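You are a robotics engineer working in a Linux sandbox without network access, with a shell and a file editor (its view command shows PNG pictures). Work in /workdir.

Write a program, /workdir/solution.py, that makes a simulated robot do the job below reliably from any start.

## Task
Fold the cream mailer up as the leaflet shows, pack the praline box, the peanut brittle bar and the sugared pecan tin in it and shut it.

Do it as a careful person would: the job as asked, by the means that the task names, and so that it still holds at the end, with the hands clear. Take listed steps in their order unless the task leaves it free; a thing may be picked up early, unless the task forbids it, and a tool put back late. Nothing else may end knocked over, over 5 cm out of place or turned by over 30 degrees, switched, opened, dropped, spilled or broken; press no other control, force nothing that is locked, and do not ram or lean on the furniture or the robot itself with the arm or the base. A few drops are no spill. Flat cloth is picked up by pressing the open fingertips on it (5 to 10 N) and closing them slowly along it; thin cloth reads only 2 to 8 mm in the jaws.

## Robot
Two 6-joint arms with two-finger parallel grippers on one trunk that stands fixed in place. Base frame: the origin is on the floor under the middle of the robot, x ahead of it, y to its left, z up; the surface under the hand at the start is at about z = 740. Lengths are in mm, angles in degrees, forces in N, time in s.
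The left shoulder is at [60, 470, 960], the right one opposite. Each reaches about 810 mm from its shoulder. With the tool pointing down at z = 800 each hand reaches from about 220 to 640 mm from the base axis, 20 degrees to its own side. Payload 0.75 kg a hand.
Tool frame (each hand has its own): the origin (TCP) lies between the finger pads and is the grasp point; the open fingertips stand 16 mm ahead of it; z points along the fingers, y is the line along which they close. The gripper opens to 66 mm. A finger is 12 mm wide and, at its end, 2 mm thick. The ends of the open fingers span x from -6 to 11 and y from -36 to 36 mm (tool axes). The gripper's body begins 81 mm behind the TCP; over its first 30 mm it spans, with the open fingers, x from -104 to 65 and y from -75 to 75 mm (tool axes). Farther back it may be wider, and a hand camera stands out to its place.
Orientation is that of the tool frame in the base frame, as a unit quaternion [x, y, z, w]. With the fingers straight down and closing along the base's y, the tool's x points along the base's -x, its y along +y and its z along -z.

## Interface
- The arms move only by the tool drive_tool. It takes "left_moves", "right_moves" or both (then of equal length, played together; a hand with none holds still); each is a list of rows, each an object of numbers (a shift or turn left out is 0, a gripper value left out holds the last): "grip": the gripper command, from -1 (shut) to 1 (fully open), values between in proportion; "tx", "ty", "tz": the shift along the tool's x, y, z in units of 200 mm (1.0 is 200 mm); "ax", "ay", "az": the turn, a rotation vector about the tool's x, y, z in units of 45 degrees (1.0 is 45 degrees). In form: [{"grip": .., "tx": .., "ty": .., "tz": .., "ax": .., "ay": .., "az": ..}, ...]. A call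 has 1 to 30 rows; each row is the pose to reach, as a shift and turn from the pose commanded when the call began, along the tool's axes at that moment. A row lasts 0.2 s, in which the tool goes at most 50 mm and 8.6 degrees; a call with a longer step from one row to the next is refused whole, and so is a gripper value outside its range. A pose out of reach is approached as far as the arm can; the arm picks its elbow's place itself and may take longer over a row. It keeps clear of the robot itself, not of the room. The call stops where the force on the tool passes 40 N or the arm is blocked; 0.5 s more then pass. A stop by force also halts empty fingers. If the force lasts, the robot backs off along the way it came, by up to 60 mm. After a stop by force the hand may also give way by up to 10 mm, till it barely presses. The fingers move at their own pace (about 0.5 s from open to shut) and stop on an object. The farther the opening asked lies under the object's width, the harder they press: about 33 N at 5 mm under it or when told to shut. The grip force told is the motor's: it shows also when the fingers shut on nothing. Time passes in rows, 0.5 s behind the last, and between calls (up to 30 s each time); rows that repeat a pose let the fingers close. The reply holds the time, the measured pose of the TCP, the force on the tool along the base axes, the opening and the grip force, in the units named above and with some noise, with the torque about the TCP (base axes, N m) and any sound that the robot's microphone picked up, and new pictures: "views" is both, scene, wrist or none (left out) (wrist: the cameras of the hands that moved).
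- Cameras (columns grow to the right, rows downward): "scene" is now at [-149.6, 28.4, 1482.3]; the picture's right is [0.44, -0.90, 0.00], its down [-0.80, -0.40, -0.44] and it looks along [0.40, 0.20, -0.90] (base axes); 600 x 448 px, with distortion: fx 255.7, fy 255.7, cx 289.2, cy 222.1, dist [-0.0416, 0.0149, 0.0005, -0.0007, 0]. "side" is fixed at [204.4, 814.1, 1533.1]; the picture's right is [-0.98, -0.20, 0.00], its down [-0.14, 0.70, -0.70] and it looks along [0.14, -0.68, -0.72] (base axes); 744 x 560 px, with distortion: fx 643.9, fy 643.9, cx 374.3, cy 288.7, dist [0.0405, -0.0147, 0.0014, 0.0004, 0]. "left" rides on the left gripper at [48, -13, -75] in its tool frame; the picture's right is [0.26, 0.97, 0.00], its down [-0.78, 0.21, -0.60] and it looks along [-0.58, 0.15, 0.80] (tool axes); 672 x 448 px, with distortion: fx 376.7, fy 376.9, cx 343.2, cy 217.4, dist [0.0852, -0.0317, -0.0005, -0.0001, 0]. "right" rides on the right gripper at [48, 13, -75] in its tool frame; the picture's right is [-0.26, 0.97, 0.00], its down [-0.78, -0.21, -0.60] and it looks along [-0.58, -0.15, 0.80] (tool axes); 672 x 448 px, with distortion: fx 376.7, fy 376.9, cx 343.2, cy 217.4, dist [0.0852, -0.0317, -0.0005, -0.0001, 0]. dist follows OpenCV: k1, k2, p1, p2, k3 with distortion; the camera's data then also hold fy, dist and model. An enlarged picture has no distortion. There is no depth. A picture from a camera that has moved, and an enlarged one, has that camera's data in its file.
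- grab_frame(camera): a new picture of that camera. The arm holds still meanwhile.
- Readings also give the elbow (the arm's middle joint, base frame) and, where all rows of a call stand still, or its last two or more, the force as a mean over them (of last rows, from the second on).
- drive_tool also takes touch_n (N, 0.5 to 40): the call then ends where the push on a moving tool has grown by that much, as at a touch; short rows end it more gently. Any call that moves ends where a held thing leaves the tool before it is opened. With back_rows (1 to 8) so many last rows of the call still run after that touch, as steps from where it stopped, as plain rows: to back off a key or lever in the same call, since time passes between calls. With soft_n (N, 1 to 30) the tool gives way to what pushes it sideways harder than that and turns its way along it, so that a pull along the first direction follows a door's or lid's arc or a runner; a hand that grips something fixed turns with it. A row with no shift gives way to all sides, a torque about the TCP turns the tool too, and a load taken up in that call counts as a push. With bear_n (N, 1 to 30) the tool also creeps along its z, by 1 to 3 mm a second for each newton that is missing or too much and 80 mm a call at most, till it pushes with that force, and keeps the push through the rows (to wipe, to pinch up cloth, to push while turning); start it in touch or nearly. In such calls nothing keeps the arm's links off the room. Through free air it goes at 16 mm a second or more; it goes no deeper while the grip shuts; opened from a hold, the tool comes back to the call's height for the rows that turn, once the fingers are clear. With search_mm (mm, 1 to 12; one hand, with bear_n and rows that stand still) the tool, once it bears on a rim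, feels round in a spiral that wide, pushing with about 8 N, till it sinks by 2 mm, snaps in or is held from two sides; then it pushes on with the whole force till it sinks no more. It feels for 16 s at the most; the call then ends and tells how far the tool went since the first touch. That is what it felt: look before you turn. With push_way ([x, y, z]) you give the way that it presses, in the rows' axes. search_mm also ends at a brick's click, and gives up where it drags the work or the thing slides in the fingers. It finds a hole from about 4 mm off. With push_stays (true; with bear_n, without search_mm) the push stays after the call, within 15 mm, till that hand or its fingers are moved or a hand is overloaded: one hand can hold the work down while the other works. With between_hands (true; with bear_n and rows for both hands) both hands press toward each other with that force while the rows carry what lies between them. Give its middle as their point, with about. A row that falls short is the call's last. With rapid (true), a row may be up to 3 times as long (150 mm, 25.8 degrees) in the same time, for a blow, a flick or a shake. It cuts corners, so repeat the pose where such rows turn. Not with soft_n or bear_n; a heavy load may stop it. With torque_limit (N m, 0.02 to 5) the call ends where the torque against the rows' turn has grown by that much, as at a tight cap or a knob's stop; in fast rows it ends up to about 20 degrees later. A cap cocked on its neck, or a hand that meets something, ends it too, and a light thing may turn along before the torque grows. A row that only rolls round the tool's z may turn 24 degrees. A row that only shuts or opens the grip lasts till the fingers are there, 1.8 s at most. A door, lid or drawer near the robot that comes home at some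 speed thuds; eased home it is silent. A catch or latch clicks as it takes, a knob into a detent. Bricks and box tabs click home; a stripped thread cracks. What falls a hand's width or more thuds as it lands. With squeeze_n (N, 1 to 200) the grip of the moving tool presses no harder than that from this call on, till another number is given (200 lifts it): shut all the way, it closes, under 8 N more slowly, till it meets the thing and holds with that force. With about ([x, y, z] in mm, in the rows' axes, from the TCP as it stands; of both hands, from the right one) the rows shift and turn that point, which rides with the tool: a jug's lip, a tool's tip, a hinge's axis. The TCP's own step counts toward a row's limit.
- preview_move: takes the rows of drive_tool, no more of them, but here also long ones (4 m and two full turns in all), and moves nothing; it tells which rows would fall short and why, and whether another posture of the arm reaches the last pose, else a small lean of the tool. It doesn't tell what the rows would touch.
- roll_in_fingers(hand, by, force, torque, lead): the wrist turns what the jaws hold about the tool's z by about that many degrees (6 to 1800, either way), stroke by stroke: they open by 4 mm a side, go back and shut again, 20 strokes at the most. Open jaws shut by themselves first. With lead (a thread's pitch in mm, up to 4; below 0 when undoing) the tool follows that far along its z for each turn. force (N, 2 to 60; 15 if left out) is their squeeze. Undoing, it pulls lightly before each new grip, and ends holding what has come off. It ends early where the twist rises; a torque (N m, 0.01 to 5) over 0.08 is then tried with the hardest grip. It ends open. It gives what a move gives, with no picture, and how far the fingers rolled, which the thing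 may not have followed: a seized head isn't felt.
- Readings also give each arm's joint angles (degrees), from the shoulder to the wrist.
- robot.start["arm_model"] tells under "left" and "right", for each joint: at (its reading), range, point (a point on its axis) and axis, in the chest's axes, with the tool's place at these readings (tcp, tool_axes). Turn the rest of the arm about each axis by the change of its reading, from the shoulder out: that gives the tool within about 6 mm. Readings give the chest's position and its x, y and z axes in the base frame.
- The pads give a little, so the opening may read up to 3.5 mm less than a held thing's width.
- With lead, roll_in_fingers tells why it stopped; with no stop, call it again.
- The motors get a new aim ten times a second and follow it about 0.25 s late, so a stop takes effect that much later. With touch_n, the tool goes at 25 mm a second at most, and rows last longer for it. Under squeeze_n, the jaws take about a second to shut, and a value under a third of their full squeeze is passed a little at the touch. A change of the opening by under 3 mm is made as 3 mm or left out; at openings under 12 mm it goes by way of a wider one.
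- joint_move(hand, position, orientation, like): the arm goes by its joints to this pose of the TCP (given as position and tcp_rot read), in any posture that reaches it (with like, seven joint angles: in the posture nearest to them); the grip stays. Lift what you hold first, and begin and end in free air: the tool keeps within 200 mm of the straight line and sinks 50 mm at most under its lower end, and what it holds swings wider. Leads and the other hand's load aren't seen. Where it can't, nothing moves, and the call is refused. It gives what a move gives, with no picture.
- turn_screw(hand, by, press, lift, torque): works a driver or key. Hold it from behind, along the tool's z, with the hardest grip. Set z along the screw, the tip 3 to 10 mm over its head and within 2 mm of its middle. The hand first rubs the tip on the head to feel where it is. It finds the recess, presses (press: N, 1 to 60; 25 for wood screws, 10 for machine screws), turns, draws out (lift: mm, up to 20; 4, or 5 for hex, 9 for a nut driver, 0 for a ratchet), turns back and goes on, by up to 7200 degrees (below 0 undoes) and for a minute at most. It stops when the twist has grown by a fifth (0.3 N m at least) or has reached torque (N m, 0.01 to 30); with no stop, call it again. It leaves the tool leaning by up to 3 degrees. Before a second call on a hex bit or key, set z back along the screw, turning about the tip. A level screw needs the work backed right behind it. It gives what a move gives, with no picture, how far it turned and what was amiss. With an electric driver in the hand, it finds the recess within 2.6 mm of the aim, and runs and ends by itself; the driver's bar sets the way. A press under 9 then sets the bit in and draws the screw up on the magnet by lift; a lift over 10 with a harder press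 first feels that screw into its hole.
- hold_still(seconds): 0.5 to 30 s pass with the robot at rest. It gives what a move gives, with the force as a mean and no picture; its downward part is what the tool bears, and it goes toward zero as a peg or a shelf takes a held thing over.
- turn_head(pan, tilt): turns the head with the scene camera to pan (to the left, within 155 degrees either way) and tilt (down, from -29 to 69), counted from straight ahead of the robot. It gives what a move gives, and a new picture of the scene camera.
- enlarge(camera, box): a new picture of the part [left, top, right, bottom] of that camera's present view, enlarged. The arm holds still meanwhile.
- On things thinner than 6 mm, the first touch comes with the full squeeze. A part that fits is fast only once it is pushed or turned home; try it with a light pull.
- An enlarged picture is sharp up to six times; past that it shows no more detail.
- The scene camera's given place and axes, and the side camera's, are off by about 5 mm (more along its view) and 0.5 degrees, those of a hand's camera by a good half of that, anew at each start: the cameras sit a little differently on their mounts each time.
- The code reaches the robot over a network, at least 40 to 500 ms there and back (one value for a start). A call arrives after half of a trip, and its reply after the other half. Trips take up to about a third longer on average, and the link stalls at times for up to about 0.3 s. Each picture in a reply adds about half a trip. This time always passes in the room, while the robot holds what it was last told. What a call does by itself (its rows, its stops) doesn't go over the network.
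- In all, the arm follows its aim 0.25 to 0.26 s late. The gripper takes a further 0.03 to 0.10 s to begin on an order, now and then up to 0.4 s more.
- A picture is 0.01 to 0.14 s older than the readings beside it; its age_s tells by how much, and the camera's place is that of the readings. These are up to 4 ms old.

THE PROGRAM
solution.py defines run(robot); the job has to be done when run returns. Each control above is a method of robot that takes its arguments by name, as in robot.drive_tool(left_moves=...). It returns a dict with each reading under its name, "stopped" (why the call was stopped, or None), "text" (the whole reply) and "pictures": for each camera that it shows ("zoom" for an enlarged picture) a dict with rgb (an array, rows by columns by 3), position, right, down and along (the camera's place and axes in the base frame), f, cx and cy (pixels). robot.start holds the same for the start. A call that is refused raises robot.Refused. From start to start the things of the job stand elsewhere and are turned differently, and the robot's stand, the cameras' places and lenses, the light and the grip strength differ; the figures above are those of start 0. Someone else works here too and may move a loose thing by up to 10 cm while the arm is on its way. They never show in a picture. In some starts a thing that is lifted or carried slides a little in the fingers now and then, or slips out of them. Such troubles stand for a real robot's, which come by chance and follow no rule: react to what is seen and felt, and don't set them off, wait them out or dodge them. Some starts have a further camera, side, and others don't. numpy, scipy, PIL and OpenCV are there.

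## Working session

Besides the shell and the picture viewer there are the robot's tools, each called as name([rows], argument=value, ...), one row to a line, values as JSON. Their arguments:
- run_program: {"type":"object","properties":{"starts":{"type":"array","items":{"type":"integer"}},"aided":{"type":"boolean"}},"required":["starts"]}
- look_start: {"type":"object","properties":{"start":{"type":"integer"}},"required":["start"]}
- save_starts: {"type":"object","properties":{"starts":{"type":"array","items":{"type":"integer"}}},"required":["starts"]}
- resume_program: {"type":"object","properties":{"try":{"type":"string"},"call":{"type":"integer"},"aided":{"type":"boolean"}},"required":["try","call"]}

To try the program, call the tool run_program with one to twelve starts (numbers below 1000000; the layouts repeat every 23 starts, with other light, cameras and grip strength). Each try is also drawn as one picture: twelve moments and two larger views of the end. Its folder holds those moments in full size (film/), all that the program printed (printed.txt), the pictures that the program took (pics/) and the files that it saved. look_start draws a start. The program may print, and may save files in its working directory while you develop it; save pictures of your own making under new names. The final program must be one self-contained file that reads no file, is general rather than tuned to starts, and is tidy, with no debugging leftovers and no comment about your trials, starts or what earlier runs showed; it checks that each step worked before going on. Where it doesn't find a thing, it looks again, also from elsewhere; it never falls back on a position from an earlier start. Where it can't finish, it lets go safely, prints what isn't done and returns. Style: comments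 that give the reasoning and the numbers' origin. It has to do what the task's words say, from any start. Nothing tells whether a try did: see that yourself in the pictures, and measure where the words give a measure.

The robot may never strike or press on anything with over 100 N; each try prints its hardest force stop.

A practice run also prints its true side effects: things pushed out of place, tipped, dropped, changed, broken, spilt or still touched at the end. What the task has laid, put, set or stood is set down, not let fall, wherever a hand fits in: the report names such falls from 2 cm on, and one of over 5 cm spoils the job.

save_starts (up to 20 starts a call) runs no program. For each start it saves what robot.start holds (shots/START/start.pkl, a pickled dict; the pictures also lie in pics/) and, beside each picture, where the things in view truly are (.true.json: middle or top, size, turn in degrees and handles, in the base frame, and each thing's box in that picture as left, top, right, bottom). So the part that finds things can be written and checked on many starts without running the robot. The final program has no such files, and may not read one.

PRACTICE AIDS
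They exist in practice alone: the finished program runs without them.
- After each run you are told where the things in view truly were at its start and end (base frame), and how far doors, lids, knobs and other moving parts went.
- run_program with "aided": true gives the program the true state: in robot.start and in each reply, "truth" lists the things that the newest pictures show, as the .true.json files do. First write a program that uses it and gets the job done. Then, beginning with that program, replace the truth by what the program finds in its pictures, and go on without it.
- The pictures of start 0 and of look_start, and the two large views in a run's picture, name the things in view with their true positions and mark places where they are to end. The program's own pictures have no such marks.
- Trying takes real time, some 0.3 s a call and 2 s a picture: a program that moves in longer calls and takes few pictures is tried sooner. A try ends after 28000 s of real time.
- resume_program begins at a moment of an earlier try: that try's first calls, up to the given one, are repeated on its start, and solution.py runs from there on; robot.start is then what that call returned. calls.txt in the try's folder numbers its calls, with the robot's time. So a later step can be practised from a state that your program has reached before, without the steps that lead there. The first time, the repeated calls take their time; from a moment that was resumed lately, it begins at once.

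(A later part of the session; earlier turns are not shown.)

```bash
cd /workdir; cat src/e_place.py
```

```text
STAND_FRONT, STAND_TOP = 180, 833       # the robot's own stand
# Under x = 365 the stand is in the hands' way, and over 395 the lid is out of their reach.
HOME = Mailer([376, 0, TABLE], rot_z(WORK_YAW))
ITEM_RANGE = ((170, -620), (760, 620))  # the part of the table that the hands reach
EASY = np.array([400, 350, TABLE])      # beside the work, in the middle of the left hand's reach


def level(v):
    return unit(np.asarray(v, float) * [1, 1, 0])


def reaching(along, lean):
    """Fingers that lean back against `along` and close across it; the camera is under them."""
    return axes(sin(lean) * along - cos(lean) * Z, np.cross(Z, along), -along)


def pressing(hand, p):
    """Shut fingers that press at p; they lean the more, the farther they have to reach."""
    away = (p - shoulder(hand)) * [1, 1, 0]
    return reaching(unit(away), np.interp(np.linalg.norm(away), (430, 690), (0, 43)))


Load = namedtuple("Load", "hand name offset mask")      # offset: its foot from the fingertips, tool axes


def item_gap(name, centre, yaw, points):
    return -depth_in(centre[:2] + item_outline(name, yaw), points).max()


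class Hands(Eyes):
    """Basic moves. Points and axes given to way() are in the mailer's frame."""

    def way(self, p, R=None, width=None, push=(0, 0, 0), step=24):
        M = self.box.R
        return Way(self.box.at(*p), None if R is None else M @ R, width, M @ np.array(push, float), step)

    def finger_way(self, p, R, width, other, **more):
        """The same for one finger's tip; the second finger lies toward `other` from it."""
        return self.way(p + R[:, 1] * np.sign(R[:, 1] @ other) * width / 2, R, width, **more)

    def stand_gap(self, p, R):
        body = HAND_BODY @ R.T + p
        return np.maximum(body[:, 0] - STAND_FRONT, body[:, 2] - STAND_TOP).min()

    def fits(self, hand, p, R):
        """Whether the arm reaches this pose, clear of its stand, the table and the leaflet."""
        body = HAND_BODY @ R.T + p
        return (joint_room(self.arm[hand].joints(p, R, loose=True)) > 3 and abs(inverse(hand, p, R)[5]) < 162
                and self.stand_gap(p, R) > 18 and body[:, 2].min() > TABLE + 22 and self.leaflet_gap(body) > 8)

    def leaflet_gap(self, points):
        return 999 if self.leaflet is None else -depth_in(self.leaflet, points).max()

    def mailer_gap(self, p, R):
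        """The room between a hand at this pose and the mailer's edges."""
        edges = placed(self.box, RIM[0], np.c_[RIM[1], np.zeros(len(RIM[1]))])
        return np.linalg.norm((np.vstack([HAND_BODY, FINGERS]) @ R.T + p)[:, None] - edges[::2], axis=2).min()

    def near(self, goal, slack):
        off = (*(self.box.origin - goal.origin)[:2], wrap(self.box.yaw - goal.yaw))
        return (np.abs(off) < slack * np.array([3.5, 10, 2.5])).all()

    def pause(self, seconds):
        self.call("hold_still", seconds=seconds)

    def feel_down(self, *hands, depths=(11, 4, 4, 4)):
        """Sinks till the fingers rest on something, which shows in their falling behind the aim."""
        for depth in depths:
            self.move_both({hand: [Way(self.arm[hand].aim[0] - depth * Z, step=3)] for hand in hands})
            hands = [hand for hand in hands if self.where(hand)[0][2] - self.arm[hand].aim[0][2] < 2]
            if not hands:
                return
        raise Trouble(f"the {hands[0]} hand feels nothing under it")

    def press(self, hand, force):
        self.feel_down(hand)
        self.move(hand, Way(self.where(hand)[0], push=-force * Z))

    def lift_off(self, height, *hands):
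        """The push ends first, or the fingers would drag what they pressed."""
        places = {hand: self.where(hand)[0] for hand in hands}
        self.move_both({hand: [Way(p + 2 * Z), Way(p + height * Z)] for hand, p in places.items()})


class Carrier(Hands):
    """Finds the sweets, picks them up and sets them down."""

    def find_items(self, view):
        found = {name: find_item(view, name, *ITEM_RANGE) for name in ITEMS if name not in self.packed}
        self.items = {name: (centre, yaw) for name, (centre, yaw, fit) in found.items() if fit > 0.5}

    def locate(self, name):
        """An item's place and yaw, from the scene camera or else from a hand's camera."""
        for hand in HANDS:
            self.park(hand)
        self.find_items(self.overview())
        for x, y in ((330, 330), (480, 250), (330, -330), (480, -250), (330, 60)):
            if name in self.items:
                break
            hand = "left" if y > 0 else "right"
            self.jump(hand, [x, y, TABLE + 280], reaching(level([x, y, 0] - shoulder(hand)), 0))
            centre, yaw, fit = find_item(self.hand_view(hand), name, *ITEM_RANGE)
            if fit > 0.5:
                self.items[name] = (centre, yaw)
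            self.park(hand)
        if name not in self.items:
            raise Trouble(f"the {name} is not to be seen")
        return self.items[name]

    def others_gap(self, name, points):
        return min([999] + [item_gap(other, *pose, points) for other, pose in self.items.items() if other != name])

    def grasp(self, hand, name, centre, yaw):
        """A pose that takes the item across its width, steep enough to go into the mailer; or None."""
        away = level(centre - shoulder(hand))
        turns = range(-140, 141, 20) if ITEMS[name][0] == ITEMS[name][1] else wrap(yaw - bearing(away) + np.array([0, 180]))
        for lean in (12, 2):
            for turn in sorted(turns, key=abs):
                R = reaching(rot_z(turn) @ away, lean)
                p = centre + (3 + 5 * sin(lean)) * Z
                way = [p + R @ [x, 0, z] for x, z in ((0, 0), (0, -50), (60, -105))]
                if (self.others_gap(name, p + np.outer((-38, 38), R[:, 1])) > 10
                        and all(self.fits(hand, q, R) and not (self.locked and self.mailer_gap(q, R) < 15) for q in way)):
                    return p, R
        return None

    def pull(self, hand, name, centre, yaw):
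        """Slides an item that cannot be gripped where it lies by 80 mm, with a fingertip on it."""
        start, rim = centre + ITEM_HEIGHT * Z, placed(self.box, RIM[0], np.c_[RIM[1], np.zeros(len(RIM[1]))])
        rim = rim[rim[:, 2] < TABLE + 20]

        def merit(way):
            path = [centre + distance * way for distance in (30, 55, 80)]
            room = min(min(self.others_gap(name, spot[:2] + item_outline(name, yaw)), item_gap(name, spot, yaw, rim)) for spot in path)
            on_table = depth_in(self.table, path[-1]) > 40 and self.leaflet_gap(path[-1]) > 50
            return (on_table, room > 5, bool(self.grasp(hand, name, path[-1], yaw)), -np.linalg.norm(path[-1] - EASY * [1, -SIDE[hand], 1]))

        way = max((rot_z(a) @ X for a in range(0, 360, 15)), key=merit)
        R, end = pressing(hand, start), pressing(hand, start + 80 * way)
        if not self.fits(hand, start, R):
            raise Trouble(f"the {name} lies out of reach")
        self.jump(hand, start + 70 * Z, R)
        self.move(hand, Way(start + 10 * Z, width=0), Way())
        self.press(hand, 4)
        self.move(hand, Way(self.where(hand)[0] + 80 * way, end, push=2 * way - 4 * Z, step=8))
        self.lift_off(60, hand)

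    def take(self, name):
        """Picks the item up by 30 mm."""
        for _ in range(7):
            centre, yaw = self.locate(name)
            hand = "left" if centre[1] > 0 else "right"
            pose = self.grasp(hand, name, centre, yaw)
            if not pose:
                self.pull(hand, name, centre, yaw)
            elif self.pick(hand, name, centre, yaw, *pose):
                return
        raise Trouble(f"the {name} does not come to lie where it can be taken")

    def pick(self, hand, name, centre, yaw, p, R):
        """Gives whether the item was still there. From above and behind it shows between the fingers."""
        above = p + R @ [60, 0, -105]
        self.jump(hand, above, R)
        self.move(hand, Way(p + R @ [50, 0, -60], width=66), squeeze_n=200)
        # The hand's camera is the more exact, and a second look shows whether someone is moving the item.
        first, (seen, turned, fit) = (find_item(self.hand_view(hand), name, centre - 120, centre + 120) for _ in range(2))
        turn = wrap(turned - yaw, 180)
        if fit > 0.5 and np.linalg.norm(seen - centre) < 15 and np.linalg.norm(seen - first[0]) < 2.5 and abs(turn) < 10:
            p, R = p + seen - centre, rot_z(turn) @ R
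            self.move(hand, Way(p - 35 * R[:, 2], R), Way(p, step=10))
            if self.where(hand)[0][2] < p[2] + 5 and self.grip(hand, name):
                return True
            self.move(hand, Way(self.where(hand)[0], width=66), Way(), Way(), Way(p - 35 * R[:, 2]), squeeze_n=200)
        self.move(hand, Way(above))
        return False

    def grip(self, hand, name):
        """Closes on the item, notes how it sits in the fingers and lifts it. Sweets dent from 7 N on."""
        self.move(hand, Way(width=0), Way(), Way(), squeeze_n=5)
        view, (p, R) = self.hand_view(hand), self.where(hand)
        centre, _, fit = find_item(view, name, p - 90, p + 90)
        if not self.holds(hand, name) or fit < 0.3 or np.linalg.norm((centre - p)[:2]) > 15:
            return False
        self.carried = Load(hand, name, R.T @ (centre - p), item_mask(view, name))
        self.move(hand, Way(p + 30 * Z, step=12))
        self.check_load()
        return True

    def holds(self, hand, name):
        return abs(self.reading[hand + "_width"] - ITEMS[name][1] + 1) <= 5

    def check_load(self):
        if not self.holds(*self.carried[:2]):
            raise Trouble(f"the {self.carried.name} has slipped out of the {self.carried.hand} hand")

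    def load_slid(self):
        """Whether the hand's camera shows the load elsewhere than when it was gripped; 3 mm change a twelfth of it."""
        hand, name, _, before = self.carried
        now = item_mask(self.hand_view(hand), name)
        return (now ^ before).sum() > before.sum() / 12

    def set_down(self, p):
        """Lowers the load till it stands (the fingers then at p) and opens just clear of it."""
        hand, name = self.carried[:2]
        self.move(hand, Way(p + 8 * Z, step=12), Way(p - 1.5 * Z, step=3), Way())
        self.carried = None
        self.move(hand, Way(self.where(hand)[0], width=ITEMS[name][1] + 5), Way(), Way(), squeeze_n=200)

    def set_on_table(self):
        hand, _, offset, _ = self.carried
        p, R = self.arm[hand].aim
        p = np.r_[p[:2], TABLE - (R @ offset)[2]]
        self.set_down(p)
        self.move(hand, Way(p, step=3))

    def put_down(self):
        """Gives up carrying: the load, if it is still there, is set on the table beside the mailer."""
        hand, name, offset, _ = self.carried
        if self.holds(hand, name):
            p, R = self.where(hand)
            x, y, _ = self.box.local(p + R @ offset)
            if abs(x) < 170 and abs(y) < 80 and self.locked:
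                self.move(hand, *[Way(self.box.at(x, y, 84) - R @ offset) for x in (x, SIDE[hand] * 210)])
            self.set_on_table()
        self.carried = None

    def stow(self, keep_clear):
        """Sets the load down on free table beside the work, turned so that it is easy to take again."""
        hand, name, offset, _ = self.carried
        (p, R), easy = self.arm[hand].aim, EASY * [1, -SIDE[hand], 1]
        spots = [easy + [x, y, 0] for x in range(-100, 121, 20) for y in range(-160, 161, 20)]
        for spot in sorted(spots, key=lambda spot: np.linalg.norm(spot - easy)):
            if depth_in(self.table, spot) < 70 or self.leaflet_gap(spot) < 130 or self.others_gap(name, spot) < 80:
                continue
            for turn in (0, 20, -20, 40, -40, 60, -60, 80, -80):
                facing = rot_z(bearing(spot - shoulder(hand)) - bearing(p - shoulder(hand)) + turn) @ R
                end, yaw = spot - facing @ offset, bearing(facing[:, 1]) + 90
                if (item_gap(name, spot, yaw, keep_clear) > 55 and self.grasp(hand, name, spot, yaw)
                        and self.arm[hand].reaches(Way(end + 30 * Z, facing), Way(end))):
                    self.move(hand, Way(end + 30 * Z, facing))
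                    self.set_down(end)
                    self.move(hand, Way(end - 100 * facing[:, 2]))
                    return
        raise Trouble(f"there is no free place for the {name}")


class Placer(Carrier):
    """Moves the flat blank to where both hands can work it, and the sweets out of its way."""

    goal = None

    def survey(self):
        view = self.overview()
        self.table, self.leaflet = find_table(view, self.box)
        if self.table is None:
            raise Trouble("the table is not to be seen")
        self.find_items(view)

    def clear(self, boxes):
        """Moves an item that lies within a finger's room (40 mm) of the blank at these poses, if any does."""
        keep_clear = np.vstack([box.origin[:2] + RIM[1][::2] @ box.R[:2, :2].T for box in boxes])
        for name, (centre, yaw) in self.items.items():
            if item_gap(name, centre, yaw, keep_clear) < 40:
                self.take(name)
                self.stow(keep_clear)
                return True
        return False

    def work_place(self):
        """As near HOME as the leaflet allows."""
        edge = np.argmax(depth_in(self.table, np.c_[np.arange(400), np.zeros(400)]) > 0)
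        # A finger must not meet the table's edge just outside the blank's.
        wanted = HOME.origin[0] if edge < 254 else edge + 98
        best = (-np.inf,)
        for y in (0, -10, 10, -20, 20):
            for x in np.arange(wanted, 340, -1):
                box = Mailer([x, y, TABLE], HOME.R)
                if self.leaflet_gap(np.vstack(blank_shape(box))) > 5:
                    best = max(best, (min(x, 370) - abs(y) / 9, box), key=lambda choice: choice[0])
                    break
        return best[1] if len(best) > 1 else box

    def route(self, goal):
        """Poses from here to the goal. The blank turns about its middle and keeps off the leaflet."""
        middle, turn = np.array([0, 45, 0]), wrap(goal.yaw - self.box.yaw)
        start, shift = self.box.at(*middle), goal.at(*middle) - self.box.at(*middle)
        count = int(max(abs(turn) / 3, np.linalg.norm(shift) / 8)) + 1
        boxes = [self.box]
        for u in np.arange(1, count + 1) / count:
            R = rot_z(self.box.yaw + u * turn)
            box = Mailer(start + u * shift - R @ middle, R)
            box.origin[0] -= max(5 - self.leaflet_gap(np.vstack(blank_shape(box))), 0)
            boxes.append(box)
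        return boxes

    def drag(self, route):
        """Slides the blank along as much of the route as both hands, pressed on it, can follow.

        One hand cannot turn it: the table's friction acts out at the panels' corners.
        """
        spots = [(s * x, y, CARD) for s in (-1, 1) for x, y in ((65, 0), (125, 0), (190, 0), (65, 75), (60, 150), (65, -75), (30, 220))]

        def poses(hand, spot):
            for box in route:
                p = box.at(*spot)
                R = pressing(hand, p)
                if not self.fits(hand, p, R) or depth_in(self.table, p) < 15 or -SIDE[hand] * p[1] < -190:
                    return
                yield p, R

        left, right = ([list(poses(hand, spot)) for spot in spots] for hand in HANDS)
        best = (1.0,)
        for a in left:
            for b in right:
                apart = [p[1] - q[1] > 80 and np.linalg.norm(p - q) > 150 for (p, _), (q, _) in zip(a, b)]
                count = (apart + [False]).index(False)
                if count and count - abs(np.linalg.norm(a[0][0] - b[0][0]) - 250) / 1000 > best[0]:
                    best = (count - abs(np.linalg.norm(a[0][0] - b[0][0]) - 250) / 1000, a[:count], b[:count])
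        if len(best) == 1:
            raise Trouble("the hands find no place to press the blank")
        paths = dict(zip(HANDS, best[1:]))
        for hand, path in paths.items():
            self.jump(hand, path[0][0] + 90 * Z, path[0][1])
        self.move_both({hand: [Way(path[0][0] + 10 * Z, width=0)] for hand, path in paths.items()})
        self.feel_down(*HANDS)
        ways = {}
        for hand, path in paths.items():
            off = self.where(hand)[0] - path[0][0]
            places = np.array([p + off for p, _ in path])
            # Card slides on the table at half the force that presses it.
            pulls = [3.5 * step / max(np.linalg.norm(step), 3) - 7 * Z for step in np.diff(places, axis=0)]
            ways[hand] = [Way(places[0], push=-7 * Z)] + [Way(p, R, push=pull) for p, (_, R), pull in zip(places[1:], path[1:], pulls)]
        self.move_both(ways)
        self.move_both({hand: [Way(2 * way[-1].p - self.where(hand)[0], push=way[-1].push, step=3)] for hand, way in ways.items()})
        self.lift_off(90, *HANDS)

    def place(self):
        for _ in range(14):
            for hand in HANDS:
                self.park(hand)
            self.look_flat()
            self.survey()
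            goal = self.work_place()
            route = self.route(goal)
            if self.clear(route):
                continue
            if self.near(goal, 1):
                self.goal = goal
                return
            self.drag(route)
        raise Trouble("the blank does not get to its place")
```

```bash
cd /workdir; cat src/f_fold.py
```

```text
WALL_TOP = 66.0     # height of the folded box's walls


def rolled(hand, a):
    """A side flap's three creases when its inner wall has turned by `a` from flat.

    The outer wall stops square against the ears; of the two creases above it the nearer yields first.
    """
    roll = max(a - 90, 0)
    return {hand + " outer": min(a, 90), hand + " top": np.interp(roll, (0, 90, 120, 180), (0, 80, 100, 90)),
            hand + " inner": np.interp(roll, (0, 90, 120, 180), (0, 10, 20, 90))}


class Holder(Placer):
    """One hand holds the light mailer down while the other folds it."""

    holder = (None, None)       # the hand, and what it holds

    def enter(self, hand, way, height=110):
        """Takes up the posture beside the mailer, comes in at `height` and goes down to `way`."""
        x, y, z = self.box.local(way.p)
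        z = max(z, height)
        self.jump(hand, self.box.at(SIDE[hand] * 230, y, max(z + 20, 130)), way.R, self.arm[hand].joints(way.p, way.R))
        self.move(hand, Way(self.box.at(x, y, z), way.R, way.width, step=38, loose=True), way)

    def leave(self, hand, height=110, along=0):
        """Draws the hand back along its fingers, then up and out to its own side."""
        p, R = self.where(hand)
        back = p + 2 * Z - along * R[:, 2]
        up = np.r_[back[:2], max(back[2], TABLE + height)]
        out = [up[0], -SIDE[hand] * max(-SIDE[hand] * up[1], 230 - SIDE[hand] * self.box.origin[1]), max(up[2], TABLE + 110)]
        self.move(hand, Way(p + 2 * Z), Way(back), Way(up, step=38), Way(out, step=38, loose=True))
        self.park(hand)

    def release(self):
        (hand, what), self.holder = self.holder, (None, None)
        if what == "wall":
            self.move(hand, Way(self.where(hand)[0]), Way(width=30), Way(), Way())
            self.leave(hand, 100, 45)
        elif what:
            self.leave(hand, 120 if what == "top" else 40)

    def hold(self, hand, what):
        if self.holder == (hand, what):
            return
        self.release()
        self.look()
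        if what == "floor" and self.box.tipped:
            return self.bring_down()
        if what == "top" and "tuck" not in self.broken and not self.near(HOME, 3.5):
            self.hold(hand, "wall")
            self.release()
        before, self.holder = self.box, (hand, what)
        {"back": self.hold_back, "floor": self.hold_floor, "wall": self.hold_wall, "top": self.hold_top}[what](hand)
        self.look({"front": 89} if what == "wall" else None)
        if np.linalg.norm(self.box.origin - before.origin) > 25:
            raise Trouble("the mailer has moved")
        if what == "wall" and self.box.angles["back"] > 25 and not self.near(HOME, 1.5):
            self.slide_home(hand)

    def slide_home(self, hand):
        """By the pinched front wall. With the lid raised, the leaflet is no longer in the way."""
        p, R = self.where(hand)
        end = HOME.at(*self.box.local(p))
        self.move(hand, Way(p, push=-Z), Way(end, HOME.R @ self.box.R.T @ R, push=-Z, step=8), Way(push=-14 * Z))
        self.box = Mailer(HOME.origin, HOME.R, self.box.angles)
        self.look()

    def bring_down(self):
        """Lowers the raised floor by the front wall, held upright; the table thus breaks that wall's crease."""
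        self.hold("left", "wall")
        self.hold_floor("right")
        self.release()
        self.holder = ("right", "floor")
        self.look({"front": max(self.box.angles["front"] * 0.55, 45)})

    def hold_back(self, hand):
        """On the back wall as it lies flat. The crease next to the holder is the one that breaks."""
        s = SIDE[hand]
        self.enter(hand, self.way([s * 42, 69, CARD + 8], axes(leaning(s, 31, 18), rot_z(s * 12) @ X, -Y), 0), 50)
        self.press(hand, 24)

    def hold_floor(self, hand):
        """Near the back crease, out of the way of the front wall as that is bent over."""
        s = SIDE[hand]
        self.enter(hand, self.way([s * 20, 23, CARD + 8], axes(leaning(s, 28, 9), X, Y), 0), 130)
        self.press(hand, 24)

    def hold_wall(self, hand):
        """Pinches the front wall, sets it upright and bears down on it. This leaves the floor free."""
        s, tilt = SIDE[hand], self.box.tilt
        rest = tilt + self.box.angles["front"]
        # To face a wall that leans far out, the wrist has roll enough only with its camera outward.
        upright = axes(leaning(s, 20, 0), Y, -s * X) if rest > 66 else axes(leaning(s, 12, 0), Y, s * X)

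        def grip(a, tilt, r=36, width=None, force=0):
            """The wall at `a` to the table. Flatter than 60 the hand would come near the robot's stand."""
            R = rot((90 - max(a, 60)) * X) @ upright
            hinge = np.array([s * (32 + 0.36 * r), 44 - 88 * cos(tilt), CARD / 2 + 88 * sin(tilt)])
            return self.way(hinge + r * (sin(a) * Z - cos(a) * Y), R, width, -force * Z, step=8)

        self.enter(hand, grip(rest, tilt, 75, 40), 90 + tilt)
        self.move(hand, grip(rest, tilt), Way(width=0), Way(), Way())
        self.check_pinch(hand, "front wall")
        # A tuck flap that touches the leaflet would keep the lid from rising, so it is drawn away.
        self.box = self.box.moved(-10 * self.box.tipped * self.box.R[:, 1], 0).folded({"front": 89})
        self.move(hand, *[grip(rest + u * (89 - rest), (1 - u) * tilt, force=4 * u) for u in np.linspace(0.2, 1, 5)])
        self.move(hand, Way(self.where(hand)[0], push=-14 * Z))

    def hold_top(self, hand):
        """Two tips on a locked side wall's outer ridge, which takes a firm push and is clear of the lid."""
        s = SIDE[hand]
        self.enter(hand, self.way([s * 92, -15, WALL_TOP + 8], axes(leaning(s, 25, 0), Y, -s * X), 44), 100)
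        self.feel_down(hand)
        self.move(hand, Way(self.where(hand)[0], push=-26 * Z - 2 * s * self.box.R[:, 0]))

    def check_pinch(self, hand, what):
        if self.reading[hand + "_width"] > 12:
            raise Trouble(f"the {hand} hand did not get the {what} by its faces")


class Folder(Holder):
    """Folds the blank up into an open box.

    A crease is stiff till it is first broken and soft after. It then springs back to about 0.6
    of the farthest angle that it was held at, so each wall is bent over to its stop near 141.
    """

    def scoop(self, hand, hinge, inward, length, camera, angle):
        """Lifts a flat panel by friction at its edge, to `angle` about the crease through `hinge`.

        Gives the function for the finger's further way: tip(angle, radius).
        """

        def tip(a, r, **more):
            R = axes(sin(lean) * inward - cos(lean) * Z, inward, camera)
            return self.finger_way(hinge + r * (sin(a) * Z - cos(a) * inward), R, 66, inward, **more)

        def lift(*angles):
            # Along the panel enough push for friction; across it what breaks the crease, 0.28 N m.
            fading = ((20, 60), (6.5, 2)) if abs(inward[1]) > 0.5 else ((8, 25), (6.5, 3.5))
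            for a in angles:
                chord, across = cos(a) * inward - sin(a) * Z, sin(a) * inward + cos(a) * Z
                push = np.interp(a, *fading) * chord + min(a / 15, 1, 22 / a) * 280 / length * across
                yield tip(a, length, step=1.2 + a / 6, push=push)

        # Leaning by over 20 degrees the finger rides over the edge, by under 10 it slips off.
        for lean in (15, 14, 13, 12, 11):
            start = tip(0, length + 6)
            if self.stand_gap(start.p, start.R) > 13:
                break
        self.enter(hand, Way(start.p + 9 * Z, start.R, 66), 50)
        if depth_in(self.table, self.box.at(*(hinge - (length + 6) * inward))) > 2:
            self.feel_down(hand)
            self.arm[hand].shift[2] -= np.clip(self.where(hand)[0][2] - start.p[2], -2, 2)
        nudge = np.degrees(7 / length)
        for again in (False, True):
            self.move(hand, tip(0, length + 4, push=-2 * Z, step=3), tip(0, length, push=-2 * Z, step=2),
                      Way(push=self.box.R @ (7.5 * inward - 3 * Z)))
            if not again:
                # The crease's friction keeps a first small lift, so the second try gets under the edge.
                self.move(hand, *lift(nudge / 4, nudge / 2, nudge))
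                self.move(hand, tip(nudge / 4, length, push=3 * inward, step=2), tip(nudge / 4, length + 5, step=3))
        self.move(hand, *lift(*[a for a in (1, 2, 4, 6, 9, 12, 16, 20, 25, 30, 35, 40, 50, 60, 70, 80) if a <= angle]))
        return tip

    def crease_back(self):
        """Floor and front wall are lifted as one, which breaks the back crease."""
        self.hold("right", "back")
        tip = self.scoop("left", np.array([-15, 44, 0]), Y, 150.3, -X, 80)
        self.pause(10)
        self.move("left", *[tip(a, 150.3, step=14) for a in (70, 60, 50, 44)], tip(40, 170))
        self.release()
        self.leave("left", 150)
        self.look({"back": 40})

    def fold_front(self):
        self.hold("right", "floor")
        hinge, rest = np.array([-24, -44, CARD / 2]), self.box.angles["front"]

        def tip(a, off=0, force=1.0):
            """A finger 14 mm behind the wall's edge; it leans aside as it nears the holder."""
            lean = np.interp(a, (50, 70, 110), (15, 25, 15))
            R = axes(leaning(-1, np.interp(a, (60, 110), (6, 20)), -lean), Y, -X)
            along, across = sin(a) * Z - cos(a) * Y, sin(a) * Y + cos(a) * Z
            slant = max(90 - lean - a, 0)
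            p = hinge + 62.3 * along - CARD / 2 * across - 14 * (cos(slant) * along + sin(slant) * across) - off * Y
            push = force * np.clip(a - rest, 0, a / 2) / 10 * (across - np.interp(a, (90, 125), (0.7, 0)) * along)
            return self.finger_way(p, R, np.interp(a, (90, 120), (66, 40)), Y, step=7, push=push)

        self.enter("left", tip(rest, 8), 90)
        self.move("left", tip(rest, 1), *[tip(a) for a in (*range(40, 131, 10), 137, 142) if a > rest + 3])
        self.pause(10)
        self.move("left", *[tip(a, force=(a - 85) / 56) for a in (130, 115, 100, 85)], tip(70, force=0))
        self.leave("left")
        self.look({"front": 85})

    def fold_back(self):
        """The lid, pinched from the side, is the lever; the table takes the push."""
        if self.box.angles["back"] < 60:
            self.hold("right", "floor")
        rest, flat = self.box.angles["back"], Mailer([0, 0, 0], np.eye(3))

        def grip(a, off=0, width=None, force=0.0, facing=0):
            p = flat.folded({"back": a}).on("lid", -62 - off, 171, CARD / 2)
            R = rot(max(a, facing) * X) @ axes(sin(65) * X - cos(65) * Y, Z, Y)
            return self.way(p, R, width, -force * np.interp(a, (50, 90, 143), (1, 3, 5)) * Z, step=12)

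        # While the lid is low the hand keeps steeper than it, to stay off the table.
        self.enter("left", grip(rest + 4, 88, 66, facing=68))
        self.move("left", grip(rest + 3, 0, 66, facing=68), grip(max(rest, 44), 0, 50, facing=58),
                  grip(max(rest, 49), 0, 25), Way(width=0), Way(), Way(), Way())
        self.check_pinch("left", "lid")
        self.release()
        self.move("left", *[grip(a, force=1) for a in (*range(60, 131, 10), 137, 143) if a > rest])
        self.pause(10)
        self.move("left", *[grip(a, force=(a - 85) / 56) for a in (130, 115, 100, 85)])
        self.move("left", Way(width=50), Way(), Way(), grip(85, 95))
        self.leave("left")
        self.look({"back": 82})

    def fold_ear(self, hand, wall):
        s, name, end = SIDE[hand], f"{hand} {wall} ear", 1 if wall == "back" else -1
        self.hold(OTHER[hand], "wall")

        def tip(a, force=3, off=0, out=0):
            """The shut fingers, low on the ear's outside, so that the wall takes little of the push."""
            swing = np.interp(a, (0, 150), (10, -15))
            R = self.box.R @ axes([-s * sin(51) * cos(swing), -end * sin(51) * sin(swing), -cos(51)], X, -Y)
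            A, t = self.box.folded({name: a, wall: np.interp(a, (0, 90), (self.box.angles[wall], 90))}).frames()[name]
            across, deep = A[:, 2], self.box.R[:, 1]
            off += 5.5 * abs(across @ R[:, 0]) + 2 * abs(across @ R[:, 1])      # half the tip's size
            # Past square, a push toward the wall would bend that outward for good.
            push = force * (across - np.interp(a, (80, 120), (0, 1)) * (across @ deep) * deep)
            # Farther out the gripper's low end has to pass over the sweets.
            return Way(A @ [s * (119.8 + out), end * (66 + out / 4), 0] + t - off * across, R, 0, push, step=7)

        rest = self.box.angles[name]
        self.enter(hand, tip(rest, 0, 10, 45), 90)
        self.move(hand, tip(rest, 0, 8), *[tip(a) for a in (*range(0, 136, 15), 145) if a >= rest - 3])
        self.pause(5)
        self.move(hand, *[tip(a, 0) for a in (130, 110, 90, 70)], self.way([s * 165, 0, 36]))
        self.leave(hand, 40)
        self.look({name: 84})

    def crease_side(self, hand):
        s = SIDE[hand]
        self.hold(OTHER[hand], "wall")
        tip = self.scoop(hand, np.array([s * 93.3, -22, 0]), -s * X, 129, Y, 40)
        self.move(hand, *[tip(a, 129, step=12) for a in (30, 20, 14)], tip(12, 142))
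        self.leave(hand)
        self.look(rolled(hand, 14))

    def roll_of(self, hand):
        return sum(self.box.angles[name] for name in rolled(hand, 0))

    def side_way(self, hand, a, leading, off=0, force=1):
        """A finger 15 mm behind the side flap's free edge: the one nearer the middle if `leading`."""
        s = SIDE[hand]
        lean = np.interp(a, (100, 180), (20, 0))
        # Leaning, the wrist runs out of roll, so the hand is turned a little as well.
        R = self.box.R @ axes(leaning(s, lean, np.interp(a, (40, 100), (0, -8))), rot_z(-s * 0.6 * lean) @ X, Y)
        A, t = self.box.folded(rolled(hand, a)).frames()[hand + " inner"]
        inward = R[:, 1] * np.sign(R[:, 1] @ self.box.R @ (-s * X))
        face = unit(R[:, 2] - 0.42 * leading * inward)      # a finger's back slopes by 0.42
        down = face if face @ A[:, 2] < 0 and a < 120 else -s * A[:, 0]
        p = A @ [s * 222, -18, 0] + t + 15 * down - (off + 2 * leading * (a < 180)) * inward
        # At the end the other finger stays on the outer wall.
        width = 66 if a < 195 else 97 - s * self.box.local(p)[0]
        push = (np.interp(a, (10, 90, 100, 130, 180, 270), (0.5, 1.2, 3, 2, 2.5, 4)) * A[:, 2]
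                - s * np.interp(a, (45, 70, 150, 180, 200), (2.5, 0, 0, -1.5, 0)) * A[:, 0])
        return Way(p + (-1 if leading else 1) * width / 2 * inward, R, width, force * push, step=8)

    def raise_side(self, hand):
        """With the trailing finger, as the leading one does not get under so low a flap."""
        self.hold(OTHER[hand], "wall")
        rest = self.box.angles[hand + " outer"]
        self.enter(hand, self.side_way(hand, rest, False, 14, 0), 60)
        self.move(hand, self.side_way(hand, rest, False, 1, 0),
                  *[self.side_way(hand, a, False) for a in (rest, 16, 20, 25, *range(30, 111, 10)) if a >= rest])
        self.pause(5)
        self.move(hand, *[self.side_way(hand, a, False, 0, 0) for a in (90, 75, 60, 45)], self.side_way(hand, 40, False, 8, 0))
        self.leave(hand, 135)
        self.look(rolled(hand, 50))

    def roll_side(self, hand):
        """Rolls the flap over the ears, pinches the double wall and pushes its tab down into the slot."""
        self.hold(OTHER[hand], "wall")
        rest, clicks = self.roll_of(hand), self.clicks
        self.enter(hand, self.side_way(hand, rest, True, 14, 0), 135)
        angles = (rest, 45, 52, *range(60, 121, 10), 135, 150, 165, *range(180, 271, 10))
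        self.move(hand, self.side_way(hand, rest, True, 1, 0), *[self.side_way(hand, a, True) for a in angles if a >= rest])
        out = SIDE[hand] * self.box.R[:, 0]
        self.move(hand, Way(self.where(hand)[0], width=0, push=3 * out), *[Way(push=3 * out)] * 3)
        # A light pinch lets the outer finger slide while the inner one takes its wall down.
        p = self.where(hand)[0]
        for squeeze, force in ((12, 18), (12, 26), (18, 32)):
            self.move(hand, *[Way(p, push=7 * out - force * Z)] * 4, squeeze_n=squeeze)
        self.move(hand, Way(self.where(hand)[0]))
        x, y, _ = self.box.local(self.where(hand)[0])
        self.move(hand, Way(width=30), Way(), Way(), squeeze_n=200)
        # The tab's barb snaps through only under a push on the inner wall's ridge, 5 mm in from the pinch.
        for inward, force in ((4.5, 14), (6, 22), (3, 26), (7.5, 22)):
            if self.clicks > clicks:
                break
            ridge = [x - SIDE[hand] * inward, y, WALL_TOP + 9]
            self.move(hand, self.way([x, y, WALL_TOP + 12]), self.way(ridge, width=0), Way(), Way())
            self.press(hand, force)
            self.lift_off(8, hand)
        self.leave(hand)
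        self.look(rolled(hand, 270))
        if self.roll_of(hand) > 250 and self.box.angles[hand + " outer"] > 84:
            if self.clicks == clicks:
                print(f"The {hand} side stands folded, but its tab was not heard to snap in.")
            self.locked.update({"front": 89, hand + " front ear": 90, hand + " back ear": 90,
                                hand + " outer": 90, hand + " top": 82, hand + " inner": 98})
```

```bash
cd /workdir; cat src/g_shut.py; cat exp/looks.py; cat exp/sub.py
```

```text
class Shutter(Folder):
    """Packs the open box and shuts it."""

    def lean_back(self):
        """The gripper is wider than the box is deep, so back wall and lid have to lean out of its way."""
        self.hold("left", "top")
        R = self.box.R @ axes(leaning(1, 30, -25), Y, -X)

        def tip(a, off=0):
            return Way(self.box.folded({"back": a}).on("tuck", 10, 232, CARD + 4 + off), R, 0, step=14)

        self.enter("right", tip(90, 10), 200)
        self.move("right", *[tip(a) for a in (80, 70, 60)], Way(), Way(), tip(80, 10))
        self.leave("right")
        self.look({"back": 64})

    def seat(self):
        """Where the next item's foot belongs: in the middle, as the wings and the tuck flap hang along the walls.

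        The fingers' backs need more room, the deeper they go; the leaning back wall gives it.
        """
        return np.array([0, 7 if self.packed else 12, CARD + ITEM_HEIGHT * len(self.packed)])

    def inside(self, name):
        """Looks where the item lies in the box, on those packed before; None if it does not."""
        view = self.look()
        # The front wall hides a part of the floor.
        view.dark |= view.covered(block((-93, 93), (-44, -41), (0, 60)) @ self.box.R.T + self.box.origin)
        centre, _, fit = find_item(view, name, self.box.origin - 130, self.box.origin + 130, TABLE + self.seat()[2])
        place = self.box.local(centre)
        return place if fit > 0.25 and abs(place[0]) < 75 and abs(place[1]) < 50 else None

    def pack(self, name):
        self.release()
        place = self.inside(name)
        if place is None:
            self.put_in(name)
            place = self.inside(name)
        for _ in range(3):
            if place is None:
                raise Trouble(f"the {name} is not in the box")
            # Farther off it would be in the way of a wing or of the tuck flap.
            if abs(place[0]) < 14 and place[1] > self.seat()[1] - 9:
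                self.packed.append(name)
                return
            self.shove(place)
            place = self.inside(name)

    def put_in(self, name):
        self.take(name)
        hand, s, (_, y, foot) = self.carried.hand, SIDE[self.carried.hand], self.seat()
        p, held = self.arm[hand].aim
        R = self.box.R @ reaching(-s * X, np.degrees(np.arccos(-held[2, 2])))

        def at(x, z):
            return self.box.at(x, y, z) - R @ self.carried.offset

        beside = at(s * 210, 30)
        # On the way there the wrist must roll the way round that keeps off its stop.
        rolls = [bearing(q - shoulder(hand)) + wrap(bearing(-A[:, 0]) - bearing(q - shoulder(hand))) for q, A in ((p, held), (beside, R))]
        self.move(hand, Way((p + beside) / 2, rot_z((rolls[1] - rolls[0]) / 2) @ held), Way(beside, R))
        self.look()
        self.check_load()
        if self.load_slid():
            # The pads hold only its upper 12 mm, so it gets a new grip before it goes over the wall.
            self.set_on_table()
            if not self.grip(hand, name):
                raise Trouble(f"the {name} could not be gripped again")
        R = self.box.R @ reaching(-s * X, np.degrees(np.arccos(-held[2, 2])))
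        self.move(hand, Way(at(s * 175, 82), R), Way(at(0, 82)))
        self.set_down(at(0, foot))
        self.move(hand, self.way([0, y, 80], step=12), self.way([0, 0, 100]))
        self.leave(hand)

    def shove(self, place):
        """Slides an item that lies off its seat there, with a fingertip on it."""
        hand = "right" if place[0] > 0 else "left"
        self.hold(OTHER[hand], "top")
        R, shift = axes(leaning(SIDE[hand], 12, 0), Y, -SIDE[hand] * X), self.box.R @ (self.seat() - place)
        # The shut fingers are a wedge, which has to clear the walls. An item that fell may lie aslant.
        self.enter(hand, self.way([*np.clip(place[:2], (-55, -16), (55, 20)), WALL_TOP + 6], R, 0))
        self.feel_down(hand, depths=[4] * 15)
        p = self.where(hand)[0]
        self.move(hand, Way(p, push=-4 * Z), Way(p + shift, push=2 * unit(shift) - 4 * Z, step=5))
        self.leave(hand)
        self.release()

    def crease_tuck(self):
        """Twists the flap in a pinch, and so brings the back wall upright.

        Its spring against the front wall is all that holds the lid shut, so it is bent to 100 only.
        """
        self.hold("left", "top")
        rest, bent = self.box.angles["back"], self.box.angles["tuck"]

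        def grip(a, back, off=0, width=None):
            A, t = self.box.folded({"back": back, "tuck": a}).frames()["tuck"]
            z = -sin(80) * X - cos(80) * Y
            return Way(A @ (np.array([42, 218, CARD / 2]) - off * z) + t, A @ axes(z, Z, Y), width, step=14)

        self.enter("right", grip(bent, rest, 60, 50), 170)
        self.move("right", grip(bent, rest), Way(width=0), Way(), Way())
        self.check_pinch("right", "tuck flap")
        self.move("right", *[grip(a, np.interp(a - bent, (0, 40), (rest, 92))) for a in (10, 20, 30, 45, 60, 75, 90, 100) if a > bent])
        self.pause(3)
        self.move("right", *[grip(a, 90) for a in (90, 78, 66)], Way(width=30), Way(), grip(60, 90, 60))
        self.leave("right", 160)
        self.look({"back": 89, "tuck": 56})
        if self.box.angles["back"] > 80:
            self.locked["back"] = 90     # its ears are now caught in the side walls

    def crease_wing(self, hand):
        """By a twist, as a push hard enough to break the crease would turn the box round."""
        s, name = SIDE[hand], hand + " wing"
        self.hold(OTHER[hand], "top")
        rest, z = self.box.angles[name], -s * cos(55) * X - sin(55) * Y

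        def grip(a, off=0, width=None):
            A, t = self.box.folded({name: a}).frames()[name]
            return Way(A @ (np.array([s * 102, 148, CARD / 2]) - off * z) + t, A @ axes(z, Z, -Y), width, step=14)

        self.enter(hand, grip(rest, 50, 40), 160)
        self.move(hand, grip(rest), Way(width=0), Way(), Way())
        self.check_pinch(hand, "wing")
        self.move(hand, *[grip(a) for a in (10, 20, 30, 45, 58) if a > rest], Way())
        self.move(hand, grip(45), grip(34), Way(width=24), Way(), grip(30, 50))
        self.leave(hand, 150)
        self.look({name: 28})

    def fold_wing(self, hand):
        """Pinches the wing flat on the lid. It then stays past square and clears the side wall."""
        s, name = SIDE[hand], hand + " wing"
        self.hold(OTHER[hand], "top")

        def tip(a, off=0, out=0, force=0):
            """One finger on the wing's outside; the other closes in on the lid's back."""
            frames = self.box.folded({name: a}).frames()
            (A, t), (L, lid) = frames[name], frames["lid"]
            p = A @ [s * (122 + out), 154, -off - np.interp(a, (0, 25, 90, 180), (7, 2, 1.5, 0))] + t
            width = 66 if a <= 90 else min(66, (p - lid) @ L[:, 2] + np.interp(a, (90, 130, 175), (22, 4, 0)))
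            push = force * (A[:, 2] - 0.6 * (a < 50) * s * A[:, 0] - 0.5 * (a < 130) * L[:, 1])
            return Way(p - width / 2 * L[:, 2], L @ axes(-s * cos(15) * X - sin(15) * Y, Z, -Y), width, push, step=8)

        rest = self.box.angles[name]
        self.enter(hand, tip(rest - 10, 8, 45), 150)
        self.move(hand, tip(rest - 10, 4), *[tip(a, force=np.interp(a, (40, 90, 130, 150), (1, 2.5, 3, 0)))
                                             for a in (rest, *range(45, 136, 15), 145, 155, 165, 172) if a >= rest])
        self.move(hand, Way(width=0), Way(), Way(), squeeze_n=12)
        self.pause(4)
        self.move(hand, *[tip(a) for a in (160, 145, 130, 115, 100)], tip(90, 30), squeeze_n=200)
        self.leave(hand, 130)
        self.look({name: 102})

    def crease_lid(self):
        self.hold("right", "top")
        R = self.box.R @ axes(leaning(-1, 35, 0), Y, -X)

        def tip(a, off=0, force=0):
            A, t = self.box.folded({"lid": a}).frames()["lid"]
            p = A @ [20, 174, -off - np.interp(a, (0, 24, 48), (14, 8, 1))] + t
            return Way(p, R, 0, force * (A[:, 2] - 0.5 * (a < 40) * A[:, 1]), step=8)

        self.enter("left", tip(0, 12), 215)
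        self.move("left", tip(0), *[tip(a, force=np.interp(a, (16, 32), (5, 2))) for a in range(8, 65, 8)])
        self.pause(3)
        self.move("left", *[tip(a) for a in (52, 40, 30)])
        self.leave("left", 180)
        self.look({"lid": 33})

    def tuck_in(self):
        """One finger on the lid and one on the tuck flap bend the flap under and steer it behind the wall."""
        self.hold("right", "top")
        along = self.box.R[:, 0]

        def facing(y):
            down = np.cross(y, along)
            return axes(cos(16) * down + sin(16) * along, y, -along), down

        def span(lid, tuck, up=0, off=0, on_lid=0, on_tuck=0):
            frames = self.box.folded({"lid": lid, "tuck": tuck}).frames()
            (L, l), (T, t) = frames["lid"], frames["tuck"]
            a, b = L @ [0, 165, -off] + l, T @ [0, 227, 0] + t
            R, down = facing(unit(a - b))
            return Way((a + b) / 2 - (up + 1.4) * down, R, np.linalg.norm(a - b), on_lid * L[:, 2] + on_tuck * T[:, 2], step=5)

        def push(lid, width=66, up=0, force=4):
            """The rear finger alone; the front one opens away from the wall."""
            L, l = self.box.folded({"lid": lid}).frames()["lid"]
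            y = self.box.R @ rot(np.interp(lid, (62, 80), (24, 0)) * X) @ Y
            R, down = facing(y)
            return Way(L @ [0, 165, 0] + l - width / 2 * y - (up + 1.4) * down, R, width, force * L[:, 2], step=5)

        lid, tuck = self.box.angles["lid"], self.box.angles["tuck"]
        if lid > 56 and self.box.local(self.box.on("tuck", 0, 247, 0))[1] > -46:
            self.enter("left", push(lid - 4, up=15, force=0), 140)       # the flap is in already
        else:
            self.enter("left", span(38, tuck, 25, 3), 0)
            self.move("left", span(38, tuck, 8, 3))
            # The flap stops on the wings at 115; its edge then passes 10 mm behind the front wall.
            for stage in ([span(40, tuck, 0, 3, 0, 1), span(41, max(tuck, 68), 0, 3, 0, 3), span(42, 80, 0, 3, 0, 4)],
                          [span(42, 92, 0, 3, 0, 5), span(42, 104, 0, 2, 0, 6), span(43, 116, 0, 0, 1, 7)],
                          [span(50, 116, 0, 0, 2.5, 7), span(56, 116, 0, 0, 3, 7), span(62, 115, 0, 0, 3, 7)]):
                self.move("left", *stage, Way(push=stage[-1].push))
            self.move("left", push(62, 46), push(62, 56), push(64))
        for a in (72, 82, 93):
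            self.move("left", push(a - 5), push(a))
            if self.where("left")[0][2] - self.arm["left"].aim[0][2] > 9:
                break       # something is in the lid's way, and is not to be forced
        else:
            self.pause(10)
        self.move("left", push(a - 7, force=0), push(a - 7, up=40, force=0))
        self.leave("left", 130)
        self.look({"lid": 90, "tuck": 90})
import sys,time,pickle; sys.path.insert(0,'/workdir/tmp')
from v import *
np.set_printoptions(precision=1,suppress=True,linewidth=200)
def load(run):
    L=[]; f=open(f'/workdir/runs/{run}/looks.pkl','rb')
    while True:
        try: L.append(pickle.load(f))
        except (EOFError,pickle.UnpicklingError): break
    for l in L: l['run']=run
    return L
def view_of(l): return View({**l['pic'],'rgb':cv2.imdecode(l['pic']['rgb'],1)},l['camera'])
def raw(l): return np.ascontiguousarray(cv2.imdecode(l['pic']['rgb'],1)[...,::-1])
def overlay(l,box,view=None,dark=False):
    view=view or view_of(l); im=raw(l)
    if dark: im[view.dark>0]=(90,0,0)
    px,n,s=mailer_outline(view,lambda x:(box,view.camera))([0])
    for p,k in zip(px([0]),s): cv2.circle(im,tuple(np.int32(p*16)),16,(0,0,255) if k else (0,200,0),-1,cv2.LINE_AA,4)
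    return im
def tile(ims,cols,labels=None,scale=1,out='/workdir/tmp/a.png'):
    h=max(i.shape[0] for i in ims); w=max(i.shape[1] for i in ims); o=[]
    for k,i in enumerate(ims):
        t=np.zeros((h,w,3),'u1'); t[:i.shape[0],:i.shape[1]]=i
        t=cv2.resize(t,None,fx=scale,fy=scale,interpolation=cv2.INTER_AREA)
        if labels: cv2.putText(t,str(labels[k]),(3,14),0,.45,(0,255,0),1,cv2.LINE_AA)
        o.append(t)
    while len(o)%cols: o.append(o[0]*0)
    cv2.imwrite(out,np.vstack([np.hstack(o[i:i+cols]) for i in range(0,len(o),cols)]))
def at(run,n): return [l for l in load(run) if l['n']==n][0]
def truth_of(l):
    o,R,a=l['true']; b=Mailer(o,R,a); R=rot_z(b.yaw)
    return Mailer(np.r_[(b.at(0,44,1.5)-R@[0,44,1.5])[:2],740],R,b.angles,np.degrees(np.arcsin(-b.R[2,1]))>10)
if __name__=='__main__':
    ims=[];lab=[]
    for a in sys.argv[3:]:
        run,n,*k=a.split(':'); l=at(run,int(n)); k=k[0] if k else 'r'
        for c in k: ims.append({'r':lambda:raw(l),'s':lambda:overlay(l,Mailer(**l['seen'])),'t':lambda:overlay(l,truth_of(l))}[c]()); lab.append(f"{run} {n} {c} {l['step']}")
    tile(ims,int(sys.argv[1]),lab,float(sys.argv[2]))
def sub(f,*pairs):
    f='/workdir/src/'+f; s=open(f).read()
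    for a,b in pairs:
        if isinstance(a,tuple):
            i=s.index(a[0]); j=s.index(a[1],i) if a[1] else len(s); s=s[:i]+b+s[j:]
        else:
            assert a in s,a; s=s.replace(a,b)
    open(f,'w').write(s)
```

```bash
cd /workdir; for s in 25 32; do echo "=== $s"; cat runs/063_start$s/printed.txt | head -20; grep -n "^==" runs/063_start$s/log.txt | tail -12; done; awk '/lock the left side/{f=1} f' runs/063_start25/log.txt | head -40
```

```text
=== 25
again: lock the left side #518
Trying to lock the left side: the arm was stopped: stopped in row 13 (left hand): the force on the tool passed its limit at 45 N (the readings are from after the stop); the commanded pose is now the measured one
again: lock the left side #534
Trying to lock the left side: the arm was stopped: stopped in row 16 (left hand): the force on the tool passed its limit at 47 N (the readings are from after the stop); the commanded pose is now the measured one
again: lock the left side #564
stopped at lock the left side
90:== #287 t357 fold the left front ear in
94:== #299 t382 fold the right back ear in
104:== #327 t428 fold the right front ear in
108:== #339 t454 crease the right side
118:== #362 t484 raise the right side
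122:== #376 t515 lock the right side
135:== #409 t555 crease the left side
152:== #449 t607 raise the left side
156:== #463 t638 lock the left side
181:== #518 t695 lock the left side
189:== #534 t720 lock the left side
204:== #564 t762 lock the left side
=== 32
again: lock the right side #395
Trying to lock the right side: the arm was stopped: stopped in row 13 (right hand): the force on the tool passed its limit at 48 N (the readings are from after the stop); the commanded pose is now the measured one
again: lock the right side #411
Trying to lock the right side: the arm was stopped: stopped in row 18 (right hand): the force on the tool passed its limit at 47 N (the readings are from after the stop); the commanded pose is now the measured one
again: lock the right side #438
stopped at lock the right side
59:== #195 t313 fold the front wall up
63:== #207 t347 fold the back wall up
71:== #226 t398 fold the left back ear in
81:== #249 t446 fold the left front ear in
86:== #261 t478 fold the right back ear in
96:== #289 t537 fold the right front ear in
100:== #301 t569 crease the right side
109:== #322 t608 raise the right side
113:== #336 t646 lock the right side
137:== #395 t732 lock the right side
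145:== #411 t765 lock the right side
159:== #438 t818 lock the right side
== #463 t638 lock the left side
  #470 roll_side L -86,-18,27 e5,0,6 w14 | lT=86 li=12 lfe=89 lo=90 lbe=89 li=100 lT=73
  #472 roll_side L -89,-18,28 e-3,-1,1 w8 | li=111 lT=69
  #474 roll_side L -90,-20,26 e-1,-2,-2 w8 |
  #476 roll_side L -90,-20,26 e-1,-2,-2 w8 |
  #478 roll_side L -90,-20,26 e-1,-2,-2 w8 | mailer[380 -3  2 -90  0]
  #480 roll_side L -90,-20,27 e-0,-0,1 w8 |
  #482 roll_side L -90,-20,27 e-0,-0,1 w30 | li=96
  #484 roll_side L -85,-18,75 e1,2,0 w0 | li=64 lfe=84 lT=50 lo=51 lbe=78
  #486 feel_down L -86,-20,67 e-0,0,3 w0 | li=68 lT=52
  #488 press L -86,-20,67 e-0,-0,0 w0 |
  #490 lift_off L -85,-19,76 e2,1,1 w0 | li=64 lT=50
  #492 roll_side L -84,-19,73 e0,1,-2 w0 |
  #494 feel_down L -83,-20,67 e1,0,3 w0 | li=68 lT=52
  #496 press L -83,-20,67 e0,-0,-0 w0 | li=70
  #498 lift_off L -82,-20,76 e1,0,1 w0 | li=64 lT=50
  #500 roll_side L -84,-21,75 e3,-1,0 w0 |
  #502 feel_down L -86,-22,67 e2,-2,3 w0 | li=68 lT=52 lo=49
  #504 press L -86,-23,67 e-1,-0,-0 w0 |
  #506 lift_off L -85,-22,75 e1,0,-0 w0 | li=64 lT=50
  #508 roll_side L -83,-21,75 e-0,-0,-0 w0 |
  #510 feel_down L -83,-21,68 e0,-1,4 w0 | li=68 lT=52
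  #512 press L -83,-21,68 e0,-0,-0 w0 |
  #514 lift_off L -82,-20,76 e1,1,-0 w0 | li=64 lT=50
  #518 SEE q0.99 [376.9  -0.5] -90.6 lo50 lT52 li62 lfe92 ERR [-1.5  0.1] -0.4 lfe+8 (2s)
== #518 t695 lock the left side
  #523 roll_side L -81,-14,62 e0,0,0 w40 | STOP stopped in row 13 (left hand): the force on the tool passed  mailer[383 -7  1 -92  0] li=40 lfe=101 lT=78
TROUBLE the arm was stopped: stopped in row 13 (left hand): the force on the tool passed its limit at 45 N (the readings are from after the stop); the commanded pose is now the measured one
  #525 retreat L -80,-14,62 e1,0,0 w52 | li=50 lfe=84 lT=68 lo=45
  #527 leave L -228,-23,106 e2,-1,-4 w52 | lT=51 li=48
  #530 retreat R 48,-37,43 e-0,5,6 w14 |
  #532 leave R 228,-31,120 e-2,6,10 w14 |
  #534 SEE q0.95 [378.9  -2.9] -90.6 li45 lbe90 ERR [-1.5  0.7] -0.4 lfe+8 lbe+12 (3s)
== #534 t720 lock the left side
  #535 SEE q0.96 [379.  -3.] -90.6  ERR [-1.4  0.6] -0.4 lfe+9 lbe+11 (0s)
  #540 hold_wall R 45,-43,39 e-0,1,1 w2 |
  #542 hold_wall R 44,-43,39 e-1,1,1 w2 | mailer[384 -5  2 -91  0]
  #544 hold_wall R 44,-43,38 e-0,0,-0 w2 |
  #545 SEE q0.95 [382.1  -2.3] -90.6 f84 ERR [-0.4  0. ] -0.2 lfe+8 lbe+9 (1s)
  #547 slide_home R 43,-47,38 e1,5,-0 w2 |
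```

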